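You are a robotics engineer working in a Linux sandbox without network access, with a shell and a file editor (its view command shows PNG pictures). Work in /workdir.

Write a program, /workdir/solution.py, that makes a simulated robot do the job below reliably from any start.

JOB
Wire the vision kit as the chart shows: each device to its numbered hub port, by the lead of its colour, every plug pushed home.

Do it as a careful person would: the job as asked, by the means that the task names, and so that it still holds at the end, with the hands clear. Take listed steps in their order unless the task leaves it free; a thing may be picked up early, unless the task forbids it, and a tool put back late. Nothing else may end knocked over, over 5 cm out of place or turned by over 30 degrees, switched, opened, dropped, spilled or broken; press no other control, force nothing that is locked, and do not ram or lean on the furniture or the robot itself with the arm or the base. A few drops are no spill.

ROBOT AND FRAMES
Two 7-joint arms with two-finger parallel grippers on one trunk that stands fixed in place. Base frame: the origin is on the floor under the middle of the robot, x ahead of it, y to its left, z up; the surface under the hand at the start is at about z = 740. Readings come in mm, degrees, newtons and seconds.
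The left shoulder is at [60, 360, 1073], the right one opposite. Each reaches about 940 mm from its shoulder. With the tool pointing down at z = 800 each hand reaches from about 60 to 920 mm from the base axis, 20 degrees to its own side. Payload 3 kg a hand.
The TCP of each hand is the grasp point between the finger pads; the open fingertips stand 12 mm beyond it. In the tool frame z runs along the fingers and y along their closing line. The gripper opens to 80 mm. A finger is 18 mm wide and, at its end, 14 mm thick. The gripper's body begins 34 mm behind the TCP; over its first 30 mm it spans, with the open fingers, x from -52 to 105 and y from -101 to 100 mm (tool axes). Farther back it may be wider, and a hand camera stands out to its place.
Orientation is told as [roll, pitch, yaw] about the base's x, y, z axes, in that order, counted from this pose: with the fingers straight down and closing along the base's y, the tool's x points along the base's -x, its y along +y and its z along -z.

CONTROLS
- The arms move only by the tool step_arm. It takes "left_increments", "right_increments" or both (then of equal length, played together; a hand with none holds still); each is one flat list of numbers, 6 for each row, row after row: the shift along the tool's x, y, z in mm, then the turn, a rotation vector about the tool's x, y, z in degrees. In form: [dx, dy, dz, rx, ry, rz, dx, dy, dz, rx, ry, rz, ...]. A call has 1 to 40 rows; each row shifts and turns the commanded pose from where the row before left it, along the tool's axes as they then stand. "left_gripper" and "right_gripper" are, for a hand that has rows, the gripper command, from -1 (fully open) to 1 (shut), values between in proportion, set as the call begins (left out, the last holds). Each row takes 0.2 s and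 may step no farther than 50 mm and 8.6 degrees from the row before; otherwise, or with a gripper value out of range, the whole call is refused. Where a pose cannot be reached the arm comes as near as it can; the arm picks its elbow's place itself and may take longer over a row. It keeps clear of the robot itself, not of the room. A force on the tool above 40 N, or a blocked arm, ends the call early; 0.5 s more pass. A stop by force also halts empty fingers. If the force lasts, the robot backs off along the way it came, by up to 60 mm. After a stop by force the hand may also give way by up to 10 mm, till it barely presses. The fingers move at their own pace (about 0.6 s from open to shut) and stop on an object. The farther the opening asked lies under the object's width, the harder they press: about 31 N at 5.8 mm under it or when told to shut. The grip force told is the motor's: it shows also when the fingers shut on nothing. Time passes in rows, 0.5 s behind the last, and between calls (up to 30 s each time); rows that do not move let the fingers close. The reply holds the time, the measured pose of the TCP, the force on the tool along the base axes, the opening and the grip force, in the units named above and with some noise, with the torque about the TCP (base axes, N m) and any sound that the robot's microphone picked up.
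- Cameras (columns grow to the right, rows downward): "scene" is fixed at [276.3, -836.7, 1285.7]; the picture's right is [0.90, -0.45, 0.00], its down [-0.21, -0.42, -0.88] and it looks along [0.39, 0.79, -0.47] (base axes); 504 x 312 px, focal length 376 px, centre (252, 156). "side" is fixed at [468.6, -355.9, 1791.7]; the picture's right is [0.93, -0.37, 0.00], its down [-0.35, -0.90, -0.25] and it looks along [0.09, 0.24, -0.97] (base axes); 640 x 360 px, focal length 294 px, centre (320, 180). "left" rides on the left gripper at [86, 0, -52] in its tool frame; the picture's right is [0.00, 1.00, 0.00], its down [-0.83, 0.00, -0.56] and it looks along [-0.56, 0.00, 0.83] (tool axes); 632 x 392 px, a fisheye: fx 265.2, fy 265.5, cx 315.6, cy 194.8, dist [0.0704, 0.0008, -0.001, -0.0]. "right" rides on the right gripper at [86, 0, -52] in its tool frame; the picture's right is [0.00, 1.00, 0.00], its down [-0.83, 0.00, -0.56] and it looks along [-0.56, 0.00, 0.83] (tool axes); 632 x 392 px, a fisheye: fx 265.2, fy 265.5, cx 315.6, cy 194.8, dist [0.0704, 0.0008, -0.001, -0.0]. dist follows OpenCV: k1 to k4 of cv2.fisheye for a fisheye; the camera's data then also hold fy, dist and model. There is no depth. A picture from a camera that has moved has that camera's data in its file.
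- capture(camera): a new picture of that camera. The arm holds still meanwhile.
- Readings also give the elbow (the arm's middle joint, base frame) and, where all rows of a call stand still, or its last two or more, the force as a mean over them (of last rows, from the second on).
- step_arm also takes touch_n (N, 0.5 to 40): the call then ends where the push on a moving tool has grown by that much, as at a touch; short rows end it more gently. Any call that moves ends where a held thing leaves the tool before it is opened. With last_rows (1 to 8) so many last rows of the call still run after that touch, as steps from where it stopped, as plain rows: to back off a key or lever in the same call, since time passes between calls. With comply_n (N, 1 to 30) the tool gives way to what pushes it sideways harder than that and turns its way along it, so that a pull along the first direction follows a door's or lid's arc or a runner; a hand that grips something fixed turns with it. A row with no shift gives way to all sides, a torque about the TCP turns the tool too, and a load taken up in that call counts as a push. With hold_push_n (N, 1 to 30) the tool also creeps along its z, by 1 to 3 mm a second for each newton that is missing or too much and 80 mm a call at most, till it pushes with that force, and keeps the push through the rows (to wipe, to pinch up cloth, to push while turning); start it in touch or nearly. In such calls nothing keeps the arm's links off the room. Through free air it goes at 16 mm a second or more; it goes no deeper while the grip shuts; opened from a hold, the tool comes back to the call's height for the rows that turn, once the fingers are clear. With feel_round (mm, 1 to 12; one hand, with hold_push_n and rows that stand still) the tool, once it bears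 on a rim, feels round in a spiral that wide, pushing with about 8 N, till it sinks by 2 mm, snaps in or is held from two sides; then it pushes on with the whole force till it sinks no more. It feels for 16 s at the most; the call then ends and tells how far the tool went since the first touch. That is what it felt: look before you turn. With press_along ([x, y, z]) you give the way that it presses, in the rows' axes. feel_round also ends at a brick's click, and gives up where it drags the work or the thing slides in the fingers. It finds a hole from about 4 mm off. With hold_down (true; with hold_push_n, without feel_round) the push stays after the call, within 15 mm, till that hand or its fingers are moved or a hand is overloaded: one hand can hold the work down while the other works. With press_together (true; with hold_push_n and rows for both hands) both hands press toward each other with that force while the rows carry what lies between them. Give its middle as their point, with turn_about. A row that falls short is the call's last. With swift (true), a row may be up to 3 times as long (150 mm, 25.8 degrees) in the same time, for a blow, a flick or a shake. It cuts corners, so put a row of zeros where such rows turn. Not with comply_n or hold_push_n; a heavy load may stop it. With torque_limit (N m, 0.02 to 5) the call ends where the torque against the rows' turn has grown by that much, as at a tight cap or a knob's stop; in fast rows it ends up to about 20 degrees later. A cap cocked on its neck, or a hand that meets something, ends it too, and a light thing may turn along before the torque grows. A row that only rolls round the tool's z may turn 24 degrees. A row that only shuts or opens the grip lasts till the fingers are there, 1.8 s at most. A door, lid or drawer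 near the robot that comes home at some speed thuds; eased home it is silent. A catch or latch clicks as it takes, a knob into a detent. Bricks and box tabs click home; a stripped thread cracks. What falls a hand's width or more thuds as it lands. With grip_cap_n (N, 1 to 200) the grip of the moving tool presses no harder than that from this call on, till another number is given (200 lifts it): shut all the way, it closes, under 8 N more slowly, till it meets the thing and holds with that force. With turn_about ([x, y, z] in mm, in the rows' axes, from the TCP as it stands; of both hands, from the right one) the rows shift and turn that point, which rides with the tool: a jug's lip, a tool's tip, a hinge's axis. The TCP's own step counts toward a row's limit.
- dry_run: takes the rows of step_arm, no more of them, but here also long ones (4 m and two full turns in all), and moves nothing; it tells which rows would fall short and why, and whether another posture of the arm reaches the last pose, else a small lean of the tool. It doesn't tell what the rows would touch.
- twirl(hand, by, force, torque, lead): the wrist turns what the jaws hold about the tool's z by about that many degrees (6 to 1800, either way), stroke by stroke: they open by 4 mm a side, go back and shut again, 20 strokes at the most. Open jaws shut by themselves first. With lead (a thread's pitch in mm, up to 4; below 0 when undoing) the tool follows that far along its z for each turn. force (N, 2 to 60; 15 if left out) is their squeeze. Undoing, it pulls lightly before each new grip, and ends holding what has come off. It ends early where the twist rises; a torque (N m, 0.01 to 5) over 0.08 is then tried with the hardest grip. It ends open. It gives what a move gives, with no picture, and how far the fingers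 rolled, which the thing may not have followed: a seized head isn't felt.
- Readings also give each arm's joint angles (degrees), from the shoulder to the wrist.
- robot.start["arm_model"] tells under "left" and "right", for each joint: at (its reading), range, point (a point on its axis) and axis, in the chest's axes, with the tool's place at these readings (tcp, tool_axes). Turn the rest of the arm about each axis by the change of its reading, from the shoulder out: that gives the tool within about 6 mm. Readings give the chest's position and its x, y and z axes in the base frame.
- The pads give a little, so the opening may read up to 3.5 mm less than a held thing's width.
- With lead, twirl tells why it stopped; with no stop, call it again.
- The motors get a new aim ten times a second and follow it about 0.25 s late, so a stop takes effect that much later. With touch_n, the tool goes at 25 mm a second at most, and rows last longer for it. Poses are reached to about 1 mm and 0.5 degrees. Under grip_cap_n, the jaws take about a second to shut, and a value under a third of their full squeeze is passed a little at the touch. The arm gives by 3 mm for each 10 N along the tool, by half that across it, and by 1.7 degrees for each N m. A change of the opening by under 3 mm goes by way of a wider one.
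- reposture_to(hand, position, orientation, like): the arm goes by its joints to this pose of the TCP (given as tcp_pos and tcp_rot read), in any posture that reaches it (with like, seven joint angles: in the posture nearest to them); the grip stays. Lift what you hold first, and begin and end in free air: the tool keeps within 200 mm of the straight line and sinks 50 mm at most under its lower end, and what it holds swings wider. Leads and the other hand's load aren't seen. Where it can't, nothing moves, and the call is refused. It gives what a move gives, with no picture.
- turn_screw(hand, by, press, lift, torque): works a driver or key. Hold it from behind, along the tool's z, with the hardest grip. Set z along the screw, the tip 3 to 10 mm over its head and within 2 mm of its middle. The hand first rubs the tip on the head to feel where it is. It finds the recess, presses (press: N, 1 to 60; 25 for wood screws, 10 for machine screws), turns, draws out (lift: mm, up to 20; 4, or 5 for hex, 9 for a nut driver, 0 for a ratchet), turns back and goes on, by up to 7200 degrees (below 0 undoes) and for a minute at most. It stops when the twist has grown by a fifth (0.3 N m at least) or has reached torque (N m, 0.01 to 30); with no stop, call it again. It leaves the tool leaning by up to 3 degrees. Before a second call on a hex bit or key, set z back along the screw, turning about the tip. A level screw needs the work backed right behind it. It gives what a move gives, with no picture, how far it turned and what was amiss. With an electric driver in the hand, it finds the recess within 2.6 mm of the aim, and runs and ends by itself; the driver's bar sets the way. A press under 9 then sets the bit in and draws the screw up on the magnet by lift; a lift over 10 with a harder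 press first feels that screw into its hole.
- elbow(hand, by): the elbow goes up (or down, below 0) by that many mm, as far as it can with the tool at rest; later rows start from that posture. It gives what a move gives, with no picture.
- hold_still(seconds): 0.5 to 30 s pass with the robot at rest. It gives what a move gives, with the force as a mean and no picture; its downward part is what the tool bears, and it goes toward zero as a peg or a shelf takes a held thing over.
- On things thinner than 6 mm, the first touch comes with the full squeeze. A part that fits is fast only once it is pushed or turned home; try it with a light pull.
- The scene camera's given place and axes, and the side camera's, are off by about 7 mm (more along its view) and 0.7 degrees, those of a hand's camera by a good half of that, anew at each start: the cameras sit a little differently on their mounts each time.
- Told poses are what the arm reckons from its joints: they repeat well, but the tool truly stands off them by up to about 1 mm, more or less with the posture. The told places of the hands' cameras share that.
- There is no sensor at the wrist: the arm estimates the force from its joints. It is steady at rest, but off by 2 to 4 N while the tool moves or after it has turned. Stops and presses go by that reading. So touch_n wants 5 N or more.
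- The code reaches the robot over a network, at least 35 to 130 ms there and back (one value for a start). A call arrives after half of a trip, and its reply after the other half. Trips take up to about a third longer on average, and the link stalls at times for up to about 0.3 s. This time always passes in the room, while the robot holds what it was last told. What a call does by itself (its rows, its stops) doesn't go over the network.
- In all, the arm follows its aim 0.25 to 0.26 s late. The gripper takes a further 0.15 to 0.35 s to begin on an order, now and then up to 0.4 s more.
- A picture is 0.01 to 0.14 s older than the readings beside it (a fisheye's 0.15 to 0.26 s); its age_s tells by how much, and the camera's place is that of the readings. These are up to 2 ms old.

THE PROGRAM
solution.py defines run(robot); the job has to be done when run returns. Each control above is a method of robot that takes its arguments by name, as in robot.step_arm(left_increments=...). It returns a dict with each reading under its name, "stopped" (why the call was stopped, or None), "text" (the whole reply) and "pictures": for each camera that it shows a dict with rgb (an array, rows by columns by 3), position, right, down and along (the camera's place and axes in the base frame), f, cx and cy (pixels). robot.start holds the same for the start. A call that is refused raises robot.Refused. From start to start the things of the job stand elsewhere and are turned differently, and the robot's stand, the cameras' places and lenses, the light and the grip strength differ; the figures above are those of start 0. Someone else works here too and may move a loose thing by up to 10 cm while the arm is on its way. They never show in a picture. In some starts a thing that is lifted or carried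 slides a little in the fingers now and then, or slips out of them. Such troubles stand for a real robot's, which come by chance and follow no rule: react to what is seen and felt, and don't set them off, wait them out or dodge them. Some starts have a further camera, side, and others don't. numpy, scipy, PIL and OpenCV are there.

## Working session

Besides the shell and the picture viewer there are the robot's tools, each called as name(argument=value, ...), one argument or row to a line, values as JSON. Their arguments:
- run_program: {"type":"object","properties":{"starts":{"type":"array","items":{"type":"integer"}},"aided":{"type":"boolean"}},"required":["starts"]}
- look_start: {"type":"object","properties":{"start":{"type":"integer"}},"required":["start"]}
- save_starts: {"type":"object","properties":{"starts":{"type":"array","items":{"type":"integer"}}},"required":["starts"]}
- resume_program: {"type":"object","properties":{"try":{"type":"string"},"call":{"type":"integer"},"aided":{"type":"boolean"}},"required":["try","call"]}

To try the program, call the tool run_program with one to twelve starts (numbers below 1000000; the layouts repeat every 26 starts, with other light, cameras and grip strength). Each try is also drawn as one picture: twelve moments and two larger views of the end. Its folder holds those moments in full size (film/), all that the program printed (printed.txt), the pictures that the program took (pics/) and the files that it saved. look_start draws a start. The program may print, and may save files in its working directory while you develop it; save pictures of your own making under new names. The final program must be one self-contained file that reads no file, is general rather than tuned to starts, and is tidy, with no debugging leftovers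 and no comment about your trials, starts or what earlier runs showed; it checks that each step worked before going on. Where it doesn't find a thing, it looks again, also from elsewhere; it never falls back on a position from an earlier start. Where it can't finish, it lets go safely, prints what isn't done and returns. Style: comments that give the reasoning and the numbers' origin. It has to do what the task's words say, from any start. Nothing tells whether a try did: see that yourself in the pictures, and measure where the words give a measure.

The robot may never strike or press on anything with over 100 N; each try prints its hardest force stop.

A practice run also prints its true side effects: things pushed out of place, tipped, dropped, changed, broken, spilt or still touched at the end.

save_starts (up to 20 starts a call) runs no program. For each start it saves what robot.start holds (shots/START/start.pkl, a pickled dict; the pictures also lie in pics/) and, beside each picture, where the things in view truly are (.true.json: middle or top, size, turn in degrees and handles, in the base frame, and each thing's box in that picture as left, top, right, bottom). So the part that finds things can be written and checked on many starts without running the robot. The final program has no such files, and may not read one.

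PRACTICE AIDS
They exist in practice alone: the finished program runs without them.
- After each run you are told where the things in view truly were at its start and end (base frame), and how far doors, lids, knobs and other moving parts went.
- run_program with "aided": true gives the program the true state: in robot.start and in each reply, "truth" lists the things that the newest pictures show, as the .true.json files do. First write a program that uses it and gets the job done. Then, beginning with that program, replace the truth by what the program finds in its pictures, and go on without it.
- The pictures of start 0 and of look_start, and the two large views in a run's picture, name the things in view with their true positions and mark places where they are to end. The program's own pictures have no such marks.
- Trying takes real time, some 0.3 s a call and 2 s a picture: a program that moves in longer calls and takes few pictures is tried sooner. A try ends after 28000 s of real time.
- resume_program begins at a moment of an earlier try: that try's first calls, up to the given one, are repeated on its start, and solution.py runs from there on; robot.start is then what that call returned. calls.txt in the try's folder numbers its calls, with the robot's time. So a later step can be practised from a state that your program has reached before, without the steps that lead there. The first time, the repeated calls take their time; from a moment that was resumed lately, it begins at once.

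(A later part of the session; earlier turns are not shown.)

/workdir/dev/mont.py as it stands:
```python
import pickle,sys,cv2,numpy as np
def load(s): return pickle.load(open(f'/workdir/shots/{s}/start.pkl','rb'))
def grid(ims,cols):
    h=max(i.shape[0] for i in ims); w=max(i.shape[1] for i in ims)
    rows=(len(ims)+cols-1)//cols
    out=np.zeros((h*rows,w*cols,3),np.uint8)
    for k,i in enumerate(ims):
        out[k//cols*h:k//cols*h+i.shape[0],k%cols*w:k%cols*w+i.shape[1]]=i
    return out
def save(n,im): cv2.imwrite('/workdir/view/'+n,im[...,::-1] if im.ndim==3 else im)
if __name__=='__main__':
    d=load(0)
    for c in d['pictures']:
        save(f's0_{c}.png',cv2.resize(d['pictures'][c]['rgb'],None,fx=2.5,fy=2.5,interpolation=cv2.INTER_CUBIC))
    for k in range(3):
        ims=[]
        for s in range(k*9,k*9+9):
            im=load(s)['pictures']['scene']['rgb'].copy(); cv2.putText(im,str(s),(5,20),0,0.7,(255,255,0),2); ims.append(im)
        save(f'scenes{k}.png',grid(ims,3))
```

run_program(
  starts=[626106,876747,807068,199423,377394,610381,959432,593665,316376,225767,637998,779517],
)

```text
start 626106: the program ran to its end; ended at 1131 s after 830 calls; force stops 0; side effects: vision purple lead a on the floor; vision purple lead b on the floor; picture: runs/038_start626106/film.png
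truly, at the start (base frame, mm): yellow lead middle [609.0, -1.0, 743.0]; yellow plug middle [715.0, 50.0, 746.0], turned -76.0 degrees; yellow plug middle [727.0, 3.0, 746.0], turned -76.0 degrees; red lead middle [511.0, 226.0, 740.0]; red plug middle [617.0, 277.0, 746.0], turned -76.0 degrees; red plug middle [629.0, 231.0, 746.0], turned -76.0 degrees; white lead middle [628.0, -172.0, 743.0]; white plug middle [712.0, -89.0, 746.0], turned -57.0 degrees; white plug middle [738.0, -129.0, 746.0], turned -57.0 degrees; green lead middle [689.0, 25.0, 748.0]; green plug middle [734.0, 132.0, 746.0], turned -33.0 degrees; green plug middle [774.0, 106.0, 746.0], turned -33.0 degrees; purple lead middle [629.0, -439.0, 744.0]; purple plug middle [734.0, -383.0, 747.0], turned -75.0 degrees; purple plug middle [747.0, -430.0, 746.0], turned -72.0 degrees; blue lead middle [674.0, -377.0, 743.0]
truly, at the end (base frame, mm): yellow lead middle [684.0, 111.0, 764.0]; yellow plug middle [776.0, 240.0, 785.0], turned -90.0 degrees; yellow plug middle [776.0, -15.0, 785.0], turned -90.0 degrees; red lead middle [679.0, 35.0, 765.0]; red plug middle [776.0, 155.0, 785.0], turned -90.0 degrees; red plug middle [776.0, -83.0, 785.0], turned -90.0 degrees; white lead middle [672.0, -25.0, 761.0]; white plug middle [776.0, 70.0, 785.0], turned -90.0 degrees; white plug middle [776.0, -117.0, 785.0], turned -90.0 degrees; green lead middle [676.0, -158.0, 762.0]; green plug middle [775.0, -49.0, 784.0], turned -90.0 degrees; green plug middle [776.0, -270.0, 785.0], turned -90.0 degrees; purple lead middle [476.0, -376.0, 3.0]; purple plug middle [654.0, -440.0, 6.0], turned -117.0 degrees; purple plug middle [289.0, -368.0, 6.0], turned 72.0 degrees; blue lead middle [684.0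, -309.0, 766.0]
Stopped: the remaining plugs were not found or cannot be reached
Not done: purple plug in ENCODER, purple plug in HUB 5

start 876747: the program ran to its end; ended at 659 s after 393 calls; force stops 0; side effects: none; picture: runs/038_start876747/film.png
truly, at the start (base frame, mm): yellow lead middle [661.0, 75.0, 743.0]; yellow plug middle [691.0, 180.0, 746.0], turned -14.0 degrees; yellow plug middle [738.0, 169.0, 746.0], turned -14.0 degrees; red lead middle [571.0, 343.0, 743.0]; red plug middle [674.0, 401.0, 746.0], turned -72.0 degrees; red plug middle [689.0, 355.0, 746.0], turned -72.0 degrees; white lead middle [638.0, -36.0, 743.0]; white plug middle [703.0, 62.0, 746.0], turned -45.0 degrees; white plug middle [737.0, 28.0, 746.0], turned -45.0 degrees; green lead middle [560.0, 112.0, 743.0]; green plug middle [605.0, 221.0, 746.0], turned -34.0 degrees; green plug middle [645.0, 193.0, 746.0], turned -34.0 degrees; purple lead middle [607.0, -298.0, 743.0]; purple plug middle [699.0, -224.0, 746.0], turned -63.0 degrees; purple plug middle [721.0, -267.0, 746.0], turned -63.0 degrees; blue lead middle [621.0, -192.0, 743.0]
truly, at the end (base frame, mm): yellow lead middle [685.0, 264.0, 765.0]; yellow plug middle [776.0, 390.0, 785.0], turned -90.0 degrees; yellow plug middle [776.0, 135.0, 785.0], turned -90.0 degrees; red lead middle [679.0, 185.0, 765.0]; red plug middle [776.0, 305.0, 785.0], turned -90.0 degrees; red plug middle [776.0, 67.0, 785.0], turned -90.0 degrees; white lead middle [672.0, 123.0, 761.0]; white plug middle [776.0, 220.0, 785.0], turned -89.0 degrees; white plug middle [776.0, 33.0, 785.0], turned -90.0 degrees; green lead middle [677.0, -9.0, 762.0]; green plug middle [776.0, 101.0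, 785.0], turned -89.0 degrees; green plug middle [776.0, -120.0, 785.0], turned -90.0 degrees; purple lead middle [674.0, -103.0, 763.0]; purple plug middle [776.0, -1.0, 785.0], turned -90.0 degrees; purple plug middle [776.0, -205.0, 785.0], turned -90.0 degrees; blue lead middle [683.0, -161.0, 768.0]
All twelve plugs are home as the chart shows.

start 807068: the program ran to its end; ended at 648 s after 398 calls; force stops 0; side effects: none; picture: runs/038_start807068/film.png
truly, at the start (base frame, mm): yellow lead middle [646.0, 43.0, 743.0]; yellow plug middle [698.0, 146.0, 746.0], turned -34.0 degrees; yellow plug middle [738.0, 119.0, 746.0], turned -35.0 degrees; red lead middle [574.0, 259.0, 743.0]; red plug middle [583.0, 377.0, 746.0], turned -16.0 degrees; red plug middle [629.0, 363.0, 746.0], turned -16.0 degrees; white lead middle [630.0, -63.0, 743.0]; white plug middle [686.0, 41.0, 746.0], turned -40.0 degrees; white plug middle [723.0, 10.0, 746.0], turned -40.0 degrees; green lead middle [663.0, 179.0, 743.0]; green plug middle [742.0, 268.0, 746.0], turned -53.0 degrees; green plug middle [770.0, 229.0, 747.0], turned -53.0 degrees; purple lead middle [605.0, -279.0, 743.0]; purple plug middle [695.0, -202.0, 746.0], turned -60.0 degrees; purple plug middle [716.0, -243.0, 746.0], turned -63.0 degrees; blue lead middle [665.0, -175.0, 743.0]
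truly, at the end (base frame, mm): yellow lead middle [684.0, 263.0, 765.0]; yellow plug middle [776.0, 390.0, 785.0], turned -90.0 degrees; yellow plug middle [776.0, 135.0, 785.0], turned -90.0 degrees; red lead middle [680.0, 185.0, 765.0]; red plug middle [776.0, 305.0, 785.0], turned -90.0 degrees; red plug middle [776.0, 67.0, 785.0], turned -90.0 degrees; white lead middle [672.0, 126.0, 761.0]; white plug middle [776.0, 220.0, 785.0], turned -89.0 degrees; white plug middle [776.0, 33.0, 785.0], turned -90.0 degrees; green lead middle [677.0, -8.0, 763.0]; green plug middle [776.0, 101.0, 785.0], turned -90.0 degrees; green plug middle [776.0, -120.0, 785.0], turned -90.0 degrees; purple lead middle [674.0, -102.0, 763.0]; purple plug middle [776.0, -1.0, 785.0], turned -90.0 degrees; purple plug middle [776.0, -205.0, 785.0], turned -90.0 degrees; blue lead middle [683.0, -161.0, 767.0]
All twelve plugs are home as the chart shows.

start 199423: the program ran to its end; ended at 717 s after 443 calls; force stops 0; side effects: none; picture: runs/038_start199423/film.png
truly, at the start (base frame, mm): yellow lead middle [623.0, 96.0, 743.0]; yellow plug middle [707.0, 179.0, 746.0], turned -57.0 degrees; yellow plug middle [733.0, 138.0, 746.0], turned -57.0 degrees; red lead middle [844.0, 341.0, 746.0]; red plug middle [814.0, 459.0, 747.0], turned -11.0 degrees; red plug middle [861.0, 449.0, 746.0], turned -11.0 degrees; white lead middle [596.0, -49.0, 743.0]; white plug middle [681.0, 33.0, 746.0], turned -58.0 degrees; white plug middle [707.0, -7.0, 746.0], turned -58.0 degrees; green lead middle [645.0, 237.0, 743.0]; green plug middle [751.0, 290.0, 746.0], turned -75.0 degrees; green plug middle [763.0, 244.0, 746.0], turned -75.0 degrees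; purple lead middle [685.0, -312.0, 743.0]; purple plug middle [732.0, -203.0, 746.0], turned -35.0 degrees; purple plug middle [771.0, -231.0, 746.0], turned -35.0 degrees; blue lead middle [634.0, -194.0, 743.0]
truly, at the end (base frame, mm): yellow lead middle [684.0, 262.0, 766.0]; yellow plug middle [776.0, 390.0, 785.0], turned -90.0 degrees; yellow plug middle [776.0, 135.0, 785.0], turned -90.0 degrees; red lead middle [684.0, 187.0, 768.0]; red plug middle [775.0, 67.0, 786.0], turned -90.0 degrees; red plug middle [776.0, 305.0, 785.0], turned 90.0 degrees; white lead middle [673.0, 125.0, 761.0]; white plug middle [776.0, 220.0, 785.0], turned -90.0 degrees; white plug middle [776.0, 33.0, 785.0], turned -90.0 degrees; green lead middle [677.0, -8.0, 761.0]; green plug middle [776.0, 101.0, 785.0], turned -90.0 degrees; green plug middle [776.0, -120.0, 785.0], turned -90.0 degrees; purple lead middle [674.0, -103.0, 763.0]; purple plug middle [776.0, -1.0, 785.0], turned -90.0 degrees; purple plug middle [776.0, -205.0, 785.0], turned -90.0 degrees; blue lead middle [683.0, -162.0, 768.0]
All twelve plugs are home as the chart shows.

start 377394: the program ran to its end; ended at 767 s after 450 calls; force stops 1, the hardest at 40 N; side effects: none; picture: runs/038_start377394/film.png
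truly, at the start (base frame, mm): yellow lead middle [624.0, -43.0, 743.0]; yellow plug middle [687.0, 56.0, 746.0], turned -45.0 degrees; yellow plug middle [722.0, 22.0, 746.0], turned -45.0 degrees; red lead middle [709.0, 179.0, 743.0]; red plug middle [733.0, 295.0, 746.0], turned -23.0 degrees; red plug middle [777.0, 275.0, 746.0], turned -23.0 degrees; white lead middle [630.0, -153.0, 743.0]; white plug middle [688.0, -51.0, 746.0], turned -42.0 degrees; white plug middle [724.0, -83.0, 746.0], turned -42.0 degrees; green lead middle [646.0, 134.0, 744.0]; green plug middle [759.0, 162.0, 747.0], turned -88.0 degrees; green plug middle [764.0, 115.0, 747.0], turned -89.0 degrees; purple lead middle [644.0, -284.0, 744.0]; purple plug middle [759.0, -252.0, 747.0], turned -86.0 degrees; purple plug middle [759.0, -301.0, 746.0], turned -85.0 degrees; blue lead middle [664.0, -257.0, 744.0]
truly, at the end (base frame, mm): yellow lead middle [684.0, 161.0, 766.0]; yellow plug middle [776.0, 290.0, 785.0], turned -90.0 degrees; yellow plug middle [776.0, 35.0, 785.0], turned -90.0 degrees; red lead middle [679.0, 87.0, 765.0]; red plug middle [776.0, 205.0, 786.0], turned -90.0 degrees; red plug middle [776.0, -33.0, 785.0], turned -90.0 degrees; white lead middle [672.0, 25.0, 761.0]; white plug middle [776.0, 120.0, 785.0], turned -89.0 degrees; white plug middle [776.0, -67.0, 785.0], turned -90.0 degrees; green lead middle [677.0, -107.0, 763.0]; green plug middle [776.0, 1.0, 785.0], turned -90.0 degrees; green plug middle [776.0, -220.0, 786.0], turned -90.0 degrees; purple lead middle [674.0, -202.0, 763.0]; purple plug middle [776.0, -101.0, 785.0], turned -90.0 degrees; purple plug middle [776.0, -305.0, 785.0], turned -90.0 degrees; blue lead middle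 [683.0, -261.0, 768.0]
All twelve plugs are home as the chart shows.

start 610381: the program ran to its end; ended at 1768 s after 1087 calls; force stops 0; side effects: none; picture: runs/038_start610381/film.png
truly, at the start (base frame, mm): yellow lead middle [603.0, 30.0, 743.0]; yellow plug middle [713.0, 72.0, 746.0], turned -81.0 degrees; yellow plug middle [720.0, 24.0, 746.0], turned -81.0 degrees; red lead middle [591.0, 174.0, 743.0]; red plug middle [627.0, 287.0, 746.0], turned -30.0 degrees; red plug middle [669.0, 263.0, 746.0], turned -30.0 degrees; white lead middle [648.0, -145.0, 743.0]; white plug middle [720.0, -52.0, 746.0], turned -50.0 degrees; white plug middle [751.0, -88.0, 746.0], turned -50.0 degrees; green lead middle [658.0, 65.0, 746.0]; green plug middle [699.0, 173.0, 746.0], turned -27.0 degrees; green plug middle [742.0, 151.0, 746.0], turned -27.0 degrees; purple lead middle [591.0, -384.0, 743.0]; purple plug middle [689.0, -317.0, 747.0], turned -66.0 degrees; purple plug middle [707.0, -361.0, 746.0], turned -68.0 degrees; blue lead middle [676.0, -268.0, 743.0]
truly, at the end (base frame, mm): yellow lead middle [684.0, 161.0, 765.0]; yellow plug middle [776.0, 290.0, 785.0], turned -90.0 degrees; yellow plug middle [776.0, 35.0, 785.0], turned -90.0 degrees; red lead middle [680.0, 84.0, 767.0]; red plug middle [775.0, 205.0, 786.0], turned -90.0 degrees; red plug middle [776.0, -33.0, 785.0], turned -90.0 degrees; white lead middle [672.0, 26.0, 761.0]; white plug middle [775.0, 120.0, 785.0], turned -89.0 degrees; white plug middle [776.0, -67.0, 785.0], turned -91.0 degrees; green lead middle [706.0, -108.0, 772.0]; green plug middle [775.0, -220.0, 786.0], turned -91.0 degrees; green plug middle [776.0, 1.0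, 785.0], turned -117.0 degrees; purple lead middle [675.0, -195.0, 760.0]; purple plug middle [776.0, -101.0, 785.0], turned -90.0 degrees; purple plug middle [776.0, -305.0, 785.0], turned -91.0 degrees; blue lead middle [684.0, -260.0, 767.0]
All twelve plugs are home as the chart shows.

start 959432: the program ran to its end; ended at 842 s after 496 calls; force stops 0; side effects: none; picture: runs/038_start959432/film.png
truly, at the start (base frame, mm): yellow lead middle [593.0, -36.0, 744.0]; yellow plug middle [672.0, 55.0, 746.0], turned -53.0 degrees; yellow plug middle [701.0, 10.0, 747.0], turned -54.0 degrees; red lead middle [482.0, 238.0, 733.0]; red plug middle [593.0, 275.0, 746.0], turned -83.0 degrees; red plug middle [598.0, 227.0, 747.0], turned -83.0 degrees; white lead middle [617.0, -107.0, 743.0]; white plug middle [719.0, -46.0, 747.0], turned -68.0 degrees; white plug middle [733.0, -91.0, 746.0], turned -71.0 degrees; green lead middle [691.0, 8.0, 743.0]; green plug middle [725.0, 121.0, 746.0], turned -28.0 degrees; green plug middle [767.0, 98.0, 746.0], turned -28.0 degrees; purple lead middle [590.0, -321.0, 743.0]; purple plug middle [700.0, -279.0, 747.0], turned -78.0 degrees; purple plug middle [708.0, -326.0, 746.0], turned -78.0 degrees; blue lead middle [648.0, -267.0, 744.0]
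truly, at the end (base frame, mm): yellow lead middle [684.0, 161.0, 765.0]; yellow plug middle [776.0, 290.0, 785.0], turned -90.0 degrees; yellow plug middle [776.0, 35.0, 785.0], turned -90.0 degrees; red lead middle [679.0, 86.0, 765.0]; red plug middle [776.0, 205.0, 785.0], turned -90.0 degrees; red plug middle [776.0, -33.0, 785.0], turned -90.0 degrees; white lead middle [672.0, 26.0, 760.0]; white plug middle [776.0, 120.0, 785.0], turned -90.0 degrees; white plug middle [776.0, -67.0, 785.0], turned -91.0 degrees; green lead middle [677.0, -110.0, 762.0]; green plug middle [776.0, 1.0, 786.0], turned -90.0 degrees; green plug middle [776.0, -220.0, 785.0], turned -90.0 degrees; purple lead middle [674.0, -201.0, 763.0]; purple plug middle [776.0, -101.0, 785.0], turned -90.0 degrees; purple plug middle [776.0, -305.0, 785.0], turned -90.0 degrees; blue lead middle [706.0, -263.0, 774.0]
All twelve plugs are home as the chart shows.

start 593665: the program ran to its end; ended at 679 s after 403 calls; force stops 0; side effects: none; picture: runs/038_start593665/film.png
truly, at the start (base frame, mm): yellow lead middle [606.0, 7.0, 743.0]; yellow plug middle [697.0, 82.0, 746.0], turned -62.0 degrees; yellow plug middle [719.0, 39.0, 746.0], turned -62.0 degrees; red lead middle [506.0, 278.0, 739.0]; red plug middle [615.0, 323.0, 746.0], turned -80.0 degrees; red plug middle [623.0, 275.0, 746.0], turned -80.0 degrees; white lead middle [624.0, -125.0, 743.0]; white plug middle [708.0, -42.0, 746.0], turned -57.0 degrees; white plug middle [734.0, -82.0, 746.0], turned -57.0 degrees; green lead middle [640.0, 84.0, 743.0]; green plug middle [705.0, 170.0, 746.0], turned -31.0 degrees; green plug middle [745.0, 144.0, 746.0], turned -31.0 degrees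; purple lead middle [601.0, -374.0, 743.0]; purple plug middle [698.0, -307.0, 746.0], turned -67.0 degrees; purple plug middle [717.0, -352.0, 746.0], turned -67.0 degrees; blue lead middle [656.0, -288.0, 743.0]
truly, at the end (base frame, mm): yellow lead middle [684.0, 162.0, 765.0]; yellow plug middle [776.0, 290.0, 785.0], turned -89.0 degrees; yellow plug middle [776.0, 35.0, 785.0], turned -90.0 degrees; red lead middle [680.0, 85.0, 764.0]; red plug middle [776.0, 205.0, 785.0], turned -90.0 degrees; red plug middle [776.0, -33.0, 785.0], turned -89.0 degrees; white lead middle [672.0, 25.0, 761.0]; white plug middle [776.0, 120.0, 785.0], turned -90.0 degrees; white plug middle [776.0, -67.0, 785.0], turned -90.0 degrees; green lead middle [678.0, -100.0, 763.0]; green plug middle [776.0, 1.0, 785.0], turned -90.0 degrees; green plug middle [776.0, -220.0, 785.0], turned -90.0 degrees; purple lead middle [674.0, -203.0, 764.0]; purple plug middle [776.0, -101.0, 785.0], turned -90.0 degrees; purple plug middle [776.0, -305.0, 786.0], turned -90.0 degrees; blue lead middle [683.0, -260.0, 769.0]
All twelve plugs are home as the chart shows.

start 316376: the program ran to its end; ended at 918 s after 522 calls; force stops 0; side effects: none; picture: runs/038_start316376/film.png
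truly, at the start (base frame, mm): yellow lead middle [649.0, -5.0, 743.0]; yellow plug middle [720.0, 89.0, 746.0], turned -49.0 degrees; yellow plug middle [751.0, 53.0, 746.0], turned -49.0 degrees; red lead middle [591.0, 283.0, 743.0]; red plug middle [683.0, 357.0, 746.0], turned -63.0 degrees; red plug middle [705.0, 314.0, 746.0], turned -63.0 degrees; white lead middle [610.0, -164.0, 743.0]; white plug middle [678.0, -67.0, 746.0], turned -47.0 degrees; white plug middle [711.0, -102.0, 746.0], turned -47.0 degrees; green lead middle [653.0, 135.0, 743.0]; green plug middle [732.0, 223.0, 746.0], turned -54.0 degrees; green plug middle [761.0, 184.0, 746.0], turned -54.0 degrees; purple lead middle [631.0, -328.0, 744.0]; purple plug middle [746.0, -290.0, 746.0], turned -79.0 degrees; purple plug middle [741.0, -322.0, 746.0], turned -74.0 degrees; blue lead middle [623.0, -283.0, 744.0]
truly, at the end (base frame, mm): yellow lead middle [684.0, 161.0, 766.0]; yellow plug middle [776.0, 290.0, 785.0], turned -89.0 degrees; yellow plug middle [776.0, 35.0, 785.0], turned -90.0 degrees; red lead middle [679.0, 85.0, 766.0]; red plug middle [776.0, 205.0, 785.0], turned -90.0 degrees; red plug middle [776.0, -33.0, 785.0], turned -90.0 degrees; white lead middle [672.0, 26.0, 761.0]; white plug middle [776.0, 120.0, 785.0], turned -90.0 degrees; white plug middle [776.0, -67.0, 785.0], turned -90.0 degrees; green lead middle [678.0, -115.0, 763.0]; green plug middle [776.0, 1.0, 785.0], turned -90.0 degrees; green plug middle [775.0, -220.0, 784.0], turned -93.0 degrees; purple lead middle [674.0, -198.0, 763.0]; purple plug middle [776.0, -101.0, 785.0], turned -90.0 degrees; purple plug middle [776.0, -305.0, 785.0], turned -90.0 degrees; blue lead middle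 [683.0, -261.0, 768.0]
All twelve plugs are home as the chart shows.

start 225767: the program ran to its end; ended at 713 s after 439 calls; force stops 0; side effects: none; picture: runs/038_start225767/film.png
truly, at the start (base frame, mm): yellow lead middle [606.0, 86.0, 743.0]; yellow plug middle [693.0, 165.0, 746.0], turned -60.0 degrees; yellow plug middle [717.0, 123.0, 746.0], turned -60.0 degrees; red lead middle [477.0, 340.0, 731.0]; red plug middle [583.0, 389.0, 747.0], turned -77.0 degrees; red plug middle [593.0, 342.0, 747.0], turned -77.0 degrees; white lead middle [621.0, -31.0, 743.0]; white plug middle [702.0, 55.0, 746.0], turned -55.0 degrees; white plug middle [729.0, 16.0, 746.0], turned -55.0 degrees; green lead middle [648.0, 174.0, 743.0]; green plug middle [730.0, 257.0, 746.0], turned -52.0 degrees; green plug middle [759.0, 219.0, 746.0], turned -52.0 degrees; purple lead middle [649.0, -328.0, 743.0]; purple plug middle [723.0, -237.0, 746.0], turned -51.0 degrees; purple plug middle [753.0, -274.0, 746.0], turned -51.0 degrees; blue lead middle [602.0, -141.0, 743.0]
truly, at the end (base frame, mm): yellow lead middle [684.0, 261.0, 766.0]; yellow plug middle [776.0, 390.0, 785.0], turned -90.0 degrees; yellow plug middle [776.0, 135.0, 785.0], turned -89.0 degrees; red lead middle [679.0, 185.0, 766.0]; red plug middle [776.0, 305.0, 785.0], turned -90.0 degrees; red plug middle [776.0, 67.0, 785.0], turned -90.0 degrees; white lead middle [672.0, 126.0, 761.0]; white plug middle [776.0, 220.0, 785.0], turned -90.0 degrees; white plug middle [776.0, 33.0, 785.0], turned -91.0 degrees; green lead middle [677.0, -8.0, 764.0]; green plug middle [776.0, 101.0, 785.0], turned -89.0 degrees; green plug middle [776.0, -120.0,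 786.0], turned -90.0 degrees; purple lead middle [674.0, -99.0, 763.0]; purple plug middle [776.0, -1.0, 785.0], turned -90.0 degrees; purple plug middle [776.0, -205.0, 785.0], turned -90.0 degrees; blue lead middle [683.0, -160.0, 767.0]
All twelve plugs are home as the chart shows.

start 637998: the program ran to its end; ended at 713 s after 401 calls; force stops 0; side effects: none; picture: runs/038_start637998/film.png
truly, at the start (base frame, mm): yellow lead middle [620.0, -40.0, 743.0]; yellow plug middle [687.0, 57.0, 746.0], turned -47.0 degrees; yellow plug middle [720.0, 22.0, 746.0], turned -47.0 degrees; red lead middle [551.0, 222.0, 743.0]; red plug middle [643.0, 296.0, 746.0], turned -63.0 degrees; red plug middle [665.0, 253.0, 746.0], turned -63.0 degrees; white lead middle [629.0, -153.0, 743.0]; white plug middle [689.0, -51.0, 746.0], turned -42.0 degrees; white plug middle [725.0, -83.0, 746.0], turned -42.0 degrees; green lead middle [489.0, 64.0, 736.0]; green plug middle [601.0, 99.0, 747.0], turned -84.0 degrees; green plug middle [606.0, 52.0, 746.0], turned -84.0 degrees; purple lead middle [654.0, -423.0, 743.0]; purple plug middle [709.0, -318.0, 746.0], turned -40.0 degrees; purple plug middle [746.0, -349.0, 746.0], turned -40.0 degrees; blue lead middle [675.0, -324.0, 743.0]
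truly, at the end (base frame, mm): yellow lead middle [684.0, 161.0, 765.0]; yellow plug middle [776.0, 290.0, 785.0], turned -90.0 degrees; yellow plug middle [776.0, 35.0, 785.0], turned -90.0 degrees; red lead middle [680.0, 85.0, 765.0]; red plug middle [776.0, 205.0, 785.0], turned -90.0 degrees; red plug middle [776.0, -33.0, 785.0], turned -90.0 degrees; white lead middle [672.0, 24.0, 761.0]; white plug middle [776.0, 120.0, 785.0], turned -89.0 degrees; white plug middle [776.0, -67.0, 785.0], turned -90.0 degrees; green lead middle [677.0, -108.0, 762.0]; green plug middle [776.0, 1.0, 785.0], turned -90.0 degrees; green plug middle [776.0, -220.0, 785.0], turned -90.0 degrees; purple lead middle [674.0, -201.0, 762.0]; purple plug middle [776.0, -101.0, 785.0], turned -90.0 degrees; purple plug middle [776.0, -305.0, 785.0], turned -91.0 degrees; blue lead middle [690.0, -252.0, 772.0]
All twelve plugs are home as the chart shows.

start 779517: the program ran to its end; ended at 662 s after 382 calls; force stops 0; side effects: none; picture: runs/038_start779517/film.png
truly, at the start (base frame, mm): yellow lead middle [618.0, -45.0, 744.0]; yellow plug middle [709.0, 31.0, 746.0], turned -63.0 degrees; yellow plug middle [731.0, -12.0, 746.0], turned -63.0 degrees; red lead middle [618.0, 172.0, 743.0]; red plug middle [668.0, 279.0, 746.0], turned -37.0 degrees; red plug middle [707.0, 250.0, 746.0], turned -37.0 degrees; white lead middle [662.0, -229.0, 743.0]; white plug middle [678.0, -113.0, 746.0], turned -20.0 degrees; white plug middle [723.0, -129.0, 746.0], turned -20.0 degrees; green lead middle [549.0, -56.0, 743.0]; green plug middle [576.0, 60.0, 746.0], turned -25.0 degrees; green plug middle [619.0, 39.0, 747.0], turned -24.0 degrees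; purple lead middle [591.0, -451.0, 743.0]; purple plug middle [667.0, -361.0, 746.0], turned -52.0 degrees; purple plug middle [696.0, -399.0, 746.0], turned -52.0 degrees; blue lead middle [667.0, -333.0, 743.0]
truly, at the end (base frame, mm): yellow lead middle [683.0, 108.0, 766.0]; yellow plug middle [776.0, 240.0, 785.0], turned -90.0 degrees; yellow plug middle [776.0, -15.0, 785.0], turned -90.0 degrees; red lead middle [679.0, 35.0, 765.0]; red plug middle [776.0, 155.0, 785.0], turned -90.0 degrees; red plug middle [776.0, -83.0, 785.0], turned -90.0 degrees; white lead middle [672.0, -24.0, 762.0]; white plug middle [776.0, 70.0, 785.0], turned -90.0 degrees; white plug middle [775.0, -117.0, 786.0], turned -91.0 degrees; green lead middle [677.0, -158.0, 763.0]; green plug middle [776.0, -49.0, 785.0], turned -90.0 degrees; green plug middle [776.0, -270.0, 785.0], turned -90.0 degrees; purple lead middle [674.0, -253.0, 763.0]; purple plug middle [776.0, -151.0, 785.0], turned -90.0 degrees; purple plug middle [776.0, -355.0, 785.0], turned -90.0 degrees; blue lead middle [685.0, -305.0, 770.0]
All twelve plugs are home as the chart shows.
```

View /workdir/runs/038_start626106/film.png

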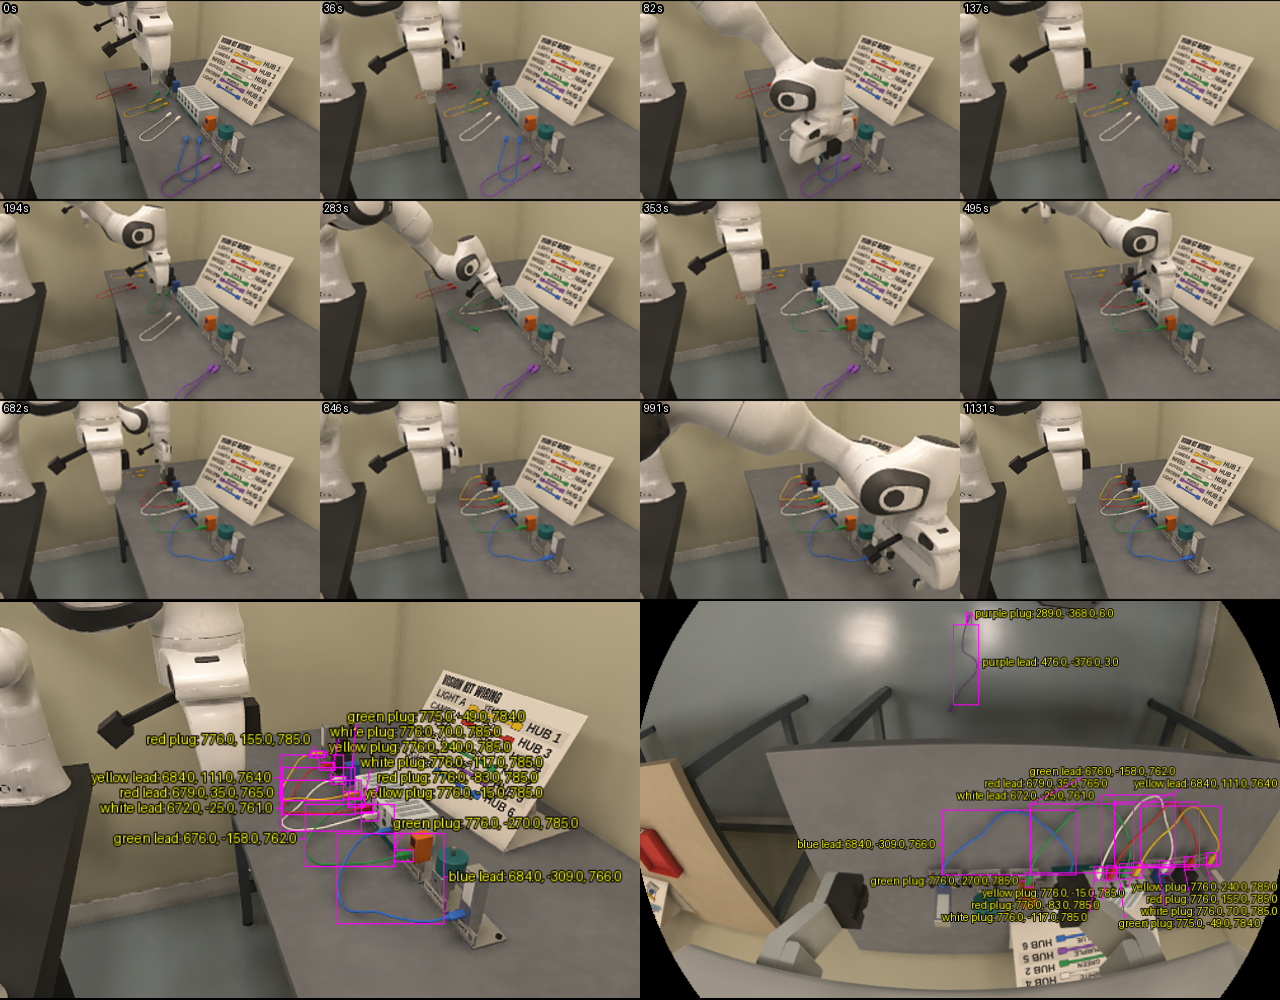

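```bash
cd /workdir/runs/038_start626106; ls; ls pics | wc -l; sed -n 50,135p calls.txt | cut -c1-220; ls pics | grep png | sed -n 20,75p | tr '\n' ' '
```

```text
calls.txt
film
film.png
pics
printed.txt
solution.py
690
50 72.8 s step_arm
51 72.9 s capture
52 74.5 s step_arm
53 74.5 s capture
54 76.1 s step_arm
55 76.2 s capture
56 82.4 s step_arm
57 82.5 s capture
58 83.9 s step_arm
59 85.5 s step_arm
60 87.0 s step_arm
61 95.6 s step_arm
62 99.2 s step_arm
63 100.3 s step_arm
64 100.4 s capture
65 102.5 s step_arm
66 103.4 s step_arm
67 104.8 s step_arm
68 106.4 s step_arm
69 106.4 s capture
70 109.8 s step_arm
71 109.9 s capture
72 111.5 s step_arm
73 111.6 s capture
74 113.2 s step_arm
75 113.2 s capture
76 116.0 s step_arm
77 116.1 s capture
78 117.7 s step_arm
79 117.8 s capture
80 119.3 s step_arm
81 119.4 s capture
82 123.5 s step_arm
83 123.6 s capture
84 125.2 s step_arm
85 125.3 s capture
86 126.9 s step_arm
87 127.0 s capture
88 137.1 s step_arm
89 142.0 s step_arm
90 142.1 s capture
91 143.5 s step_arm
92 145.1 s step_arm
93 146.7 s step_arm
94 155.2 s step_arm
95 162.2 s step_arm
96 163.4 s step_arm
97 163.5 s capture
98 165.5 s step_arm
99 166.5 s step_arm
100 168.0 s step_arm
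101 169.6 s step_arm
102 169.7 s capture
103 173.1 s step_arm
104 173.2 s capture
105 174.8 s step_arm
106 174.8 s capture
107 177.2 s step_arm
108 177.2 s capture
109 180.7 s step_arm
110 180.8 s capture
111 183.1 s step_arm
112 183.2 s capture
113 184.8 s step_arm
114 184.9 s capture
115 188.6 s step_arm
116 192.6 s step_arm
117 192.6 s capture
118 194.2 s step_arm
119 194.3 s capture
120 195.9 s step_arm
121 195.9 s capture
122 199.1 s step_arm
123 199.2 s capture
124 200.6 s step_arm
125 202.2 s step_arm
126 203.8 s step_arm
127 209.4 s step_arm
128 210.5 s step_arm
129 214.8 s step_arm
130 216.1 s step_arm
131 217.6 s step_arm
132 218.6 s step_arm
133 221.0 s step_arm
134 221.1 s capture
135 222.6 s step_arm
043_left.png 047_right.png 049_right.png 052_right.png 054_right.png 057_right.png 059_right.png 062_right.png 064_right.png 066_right.png 069_right.png 077_right.png 083_right.png 086_right.png 088_right.png 090_right.png 093_right.png 095_right.png 097_right.png 100_right.png 102_right.png 104_right.png 108_left.png 117_left.png 123_left.png 126_left.png 128_left.png 130_left.png 132_left.png 135_left.png 137_left.png 140_right.png 143_right.png 145_right.png 147_right.png 160_right.png 162_right.png 164_right.png 166_right.png 180_left.png 182_left.png 184_left.png 187_right.png 205_left.png 207_left.png 209_left.png 213_right.png 215_right.png 217_right.png 219_right.png 231_right.png 233_right.png 235_right.png 239_left.png 241_left.png 243_left.png 
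```

```bash
cd /workdir/dev; cat > pic.py <<'E'
import sys,glob,cv2,numpy as np
from mont import grid
def pics(run):
    calls=[l.split() for l in open(f'/workdir/runs/{run}/calls.txt') if l[0].isdigit()]
    fs=sorted(glob.glob(f'/workdir/runs/{run}/pics/*.png'),key=lambda f:int(f.split('/')[-1].split('_')[0]))
    idx=[int(c[0]) for c in calls if c[3]=='capture']
    return dict(zip(idx,fs[len(fs)-len(idx):]))
if __name__=='__main__':
    ims=[]
    for a in sys.argv[1:]:
        run,lo,hi,*step=a.split(':')
        for i,f in [(i,f) for i,f in pics(run).items() if int(lo)<=i<=int(hi)][::int(step[0]) if step else 1]:
            im=cv2.resize(cv2.imread(f),(632,392)); im=cv2.convertScaleAbs(im,alpha=1.4); cv2.putText(im,f'{run} {i}',(5,20),0,.6,(255,255,255)); ims.append(cv2.resize(im,None,fx=.8,fy=.8,interpolation=cv2.INTER_AREA))
    cv2.imwrite('/workdir/view/a.png',grid(ims,min(3,len(ims))))
E
awk '$2>335 && $2<440' ../runs/038_start626106/calls.txt | tr '\n' ';' | sed 's/ s step_arm/ m/g; s/ s capture/ C/g'; python3 pic.py 038_start626106:205:245
```

```text
192 335.2 m;193 339.6 m;194 341.0 m;195 342.4 m;196 343.4 m;197 345.3 m;198 345.4 C;199 347.0 m;200 347.1 C;201 348.6 m;202 348.7 C;203 352.8 m;204 355.2 m;205 355.2 C;206 356.8 m;207 356.9 C;208 358.5 m;209 358.6 C;210 361.6 m;211 361.7 C;212 363.1 m;213 364.8 m;214 366.4 m;215 373.4 m;216 374.5 m;217 378.9 m;218 380.5 m;219 381.9 m;220 382.8 m;221 385.6 m;222 385.7 C;223 387.3 m;224 387.3 C;225 388.9 m;226 389.0 C;227 391.2 m;228 391.2 C;229 392.8 m;230 392.9 C;231 394.5 m;232 394.6 C;233 399.9 m;234 400.0 C;235 401.4 m;236 403.0 m;237 404.6 m;238 408.9 m;239 410.1 m;240 414.7 m;241 416.3 m;242 417.7 m;243 418.6 m;244 421.0 m;245 423.8 m;246 423.9 C;247 425.4 m;248 425.5 C;249 427.1 m;250 427.2 C;251 432.6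 m;252 432.7 C;253 434.1 m;254 435.7 m;255 437.3 m;
```

View /workdir/view/a.png

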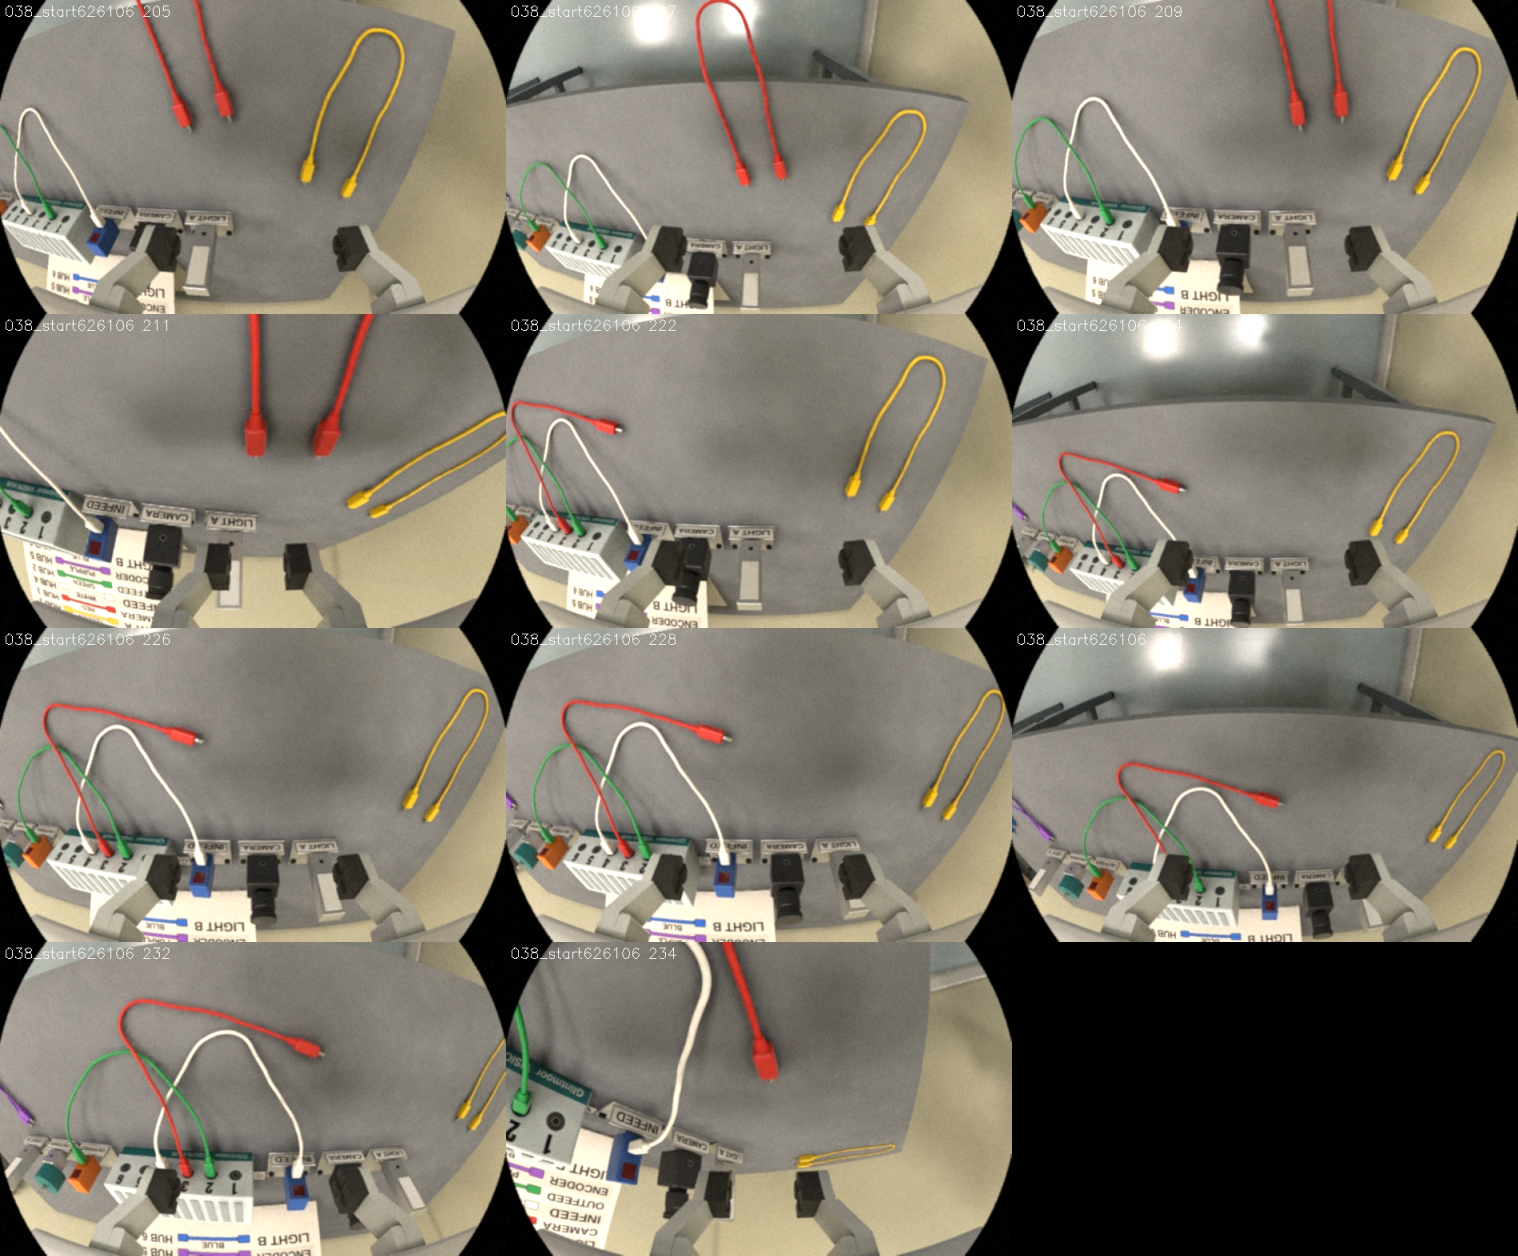

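```bash
cd /workdir/dev; awk '$1>250 && $1<300' ../runs/038_start626106/calls.txt | tr '\n' ';' | sed 's/ s step_arm/ m/g; s/ s capture/ C/g'; python3 pic.py 038_start626106:246:280
```

```text
251 432.6 m;252 432.7 C;253 434.1 m;254 435.7 m;255 437.3 m;256 445.8 m;257 449.2 m;258 450.4 m;259 450.4 C;260 452.5 m;261 453.5 m;262 455.0 m;263 456.6 m;264 456.6 C;265 458.7 m;266 458.7 C;267 460.3 m;268 460.4 C;269 462.0 m;270 462.1 C;271 464.0 m;272 464.1 C;273 465.7 m;274 465.8 C;275 467.4 m;276 467.4 C;277 469.9 m;278 469.9 C;279 471.5 m;280 471.6 C;281 473.2 m;282 473.2 C;283 475.4 m;284 475.5 C;285 477.1 m;286 477.1 C;287 478.8 m;288 478.8 C;289 480.6 s reposture_to;290 483.1 m;291 483.1 C;292 484.7 m;293 484.8 C;294 486.4 m;295 486.4 C;296 488.7 m;297 488.8 C;298 490.4 m;299 490.4 C;
```

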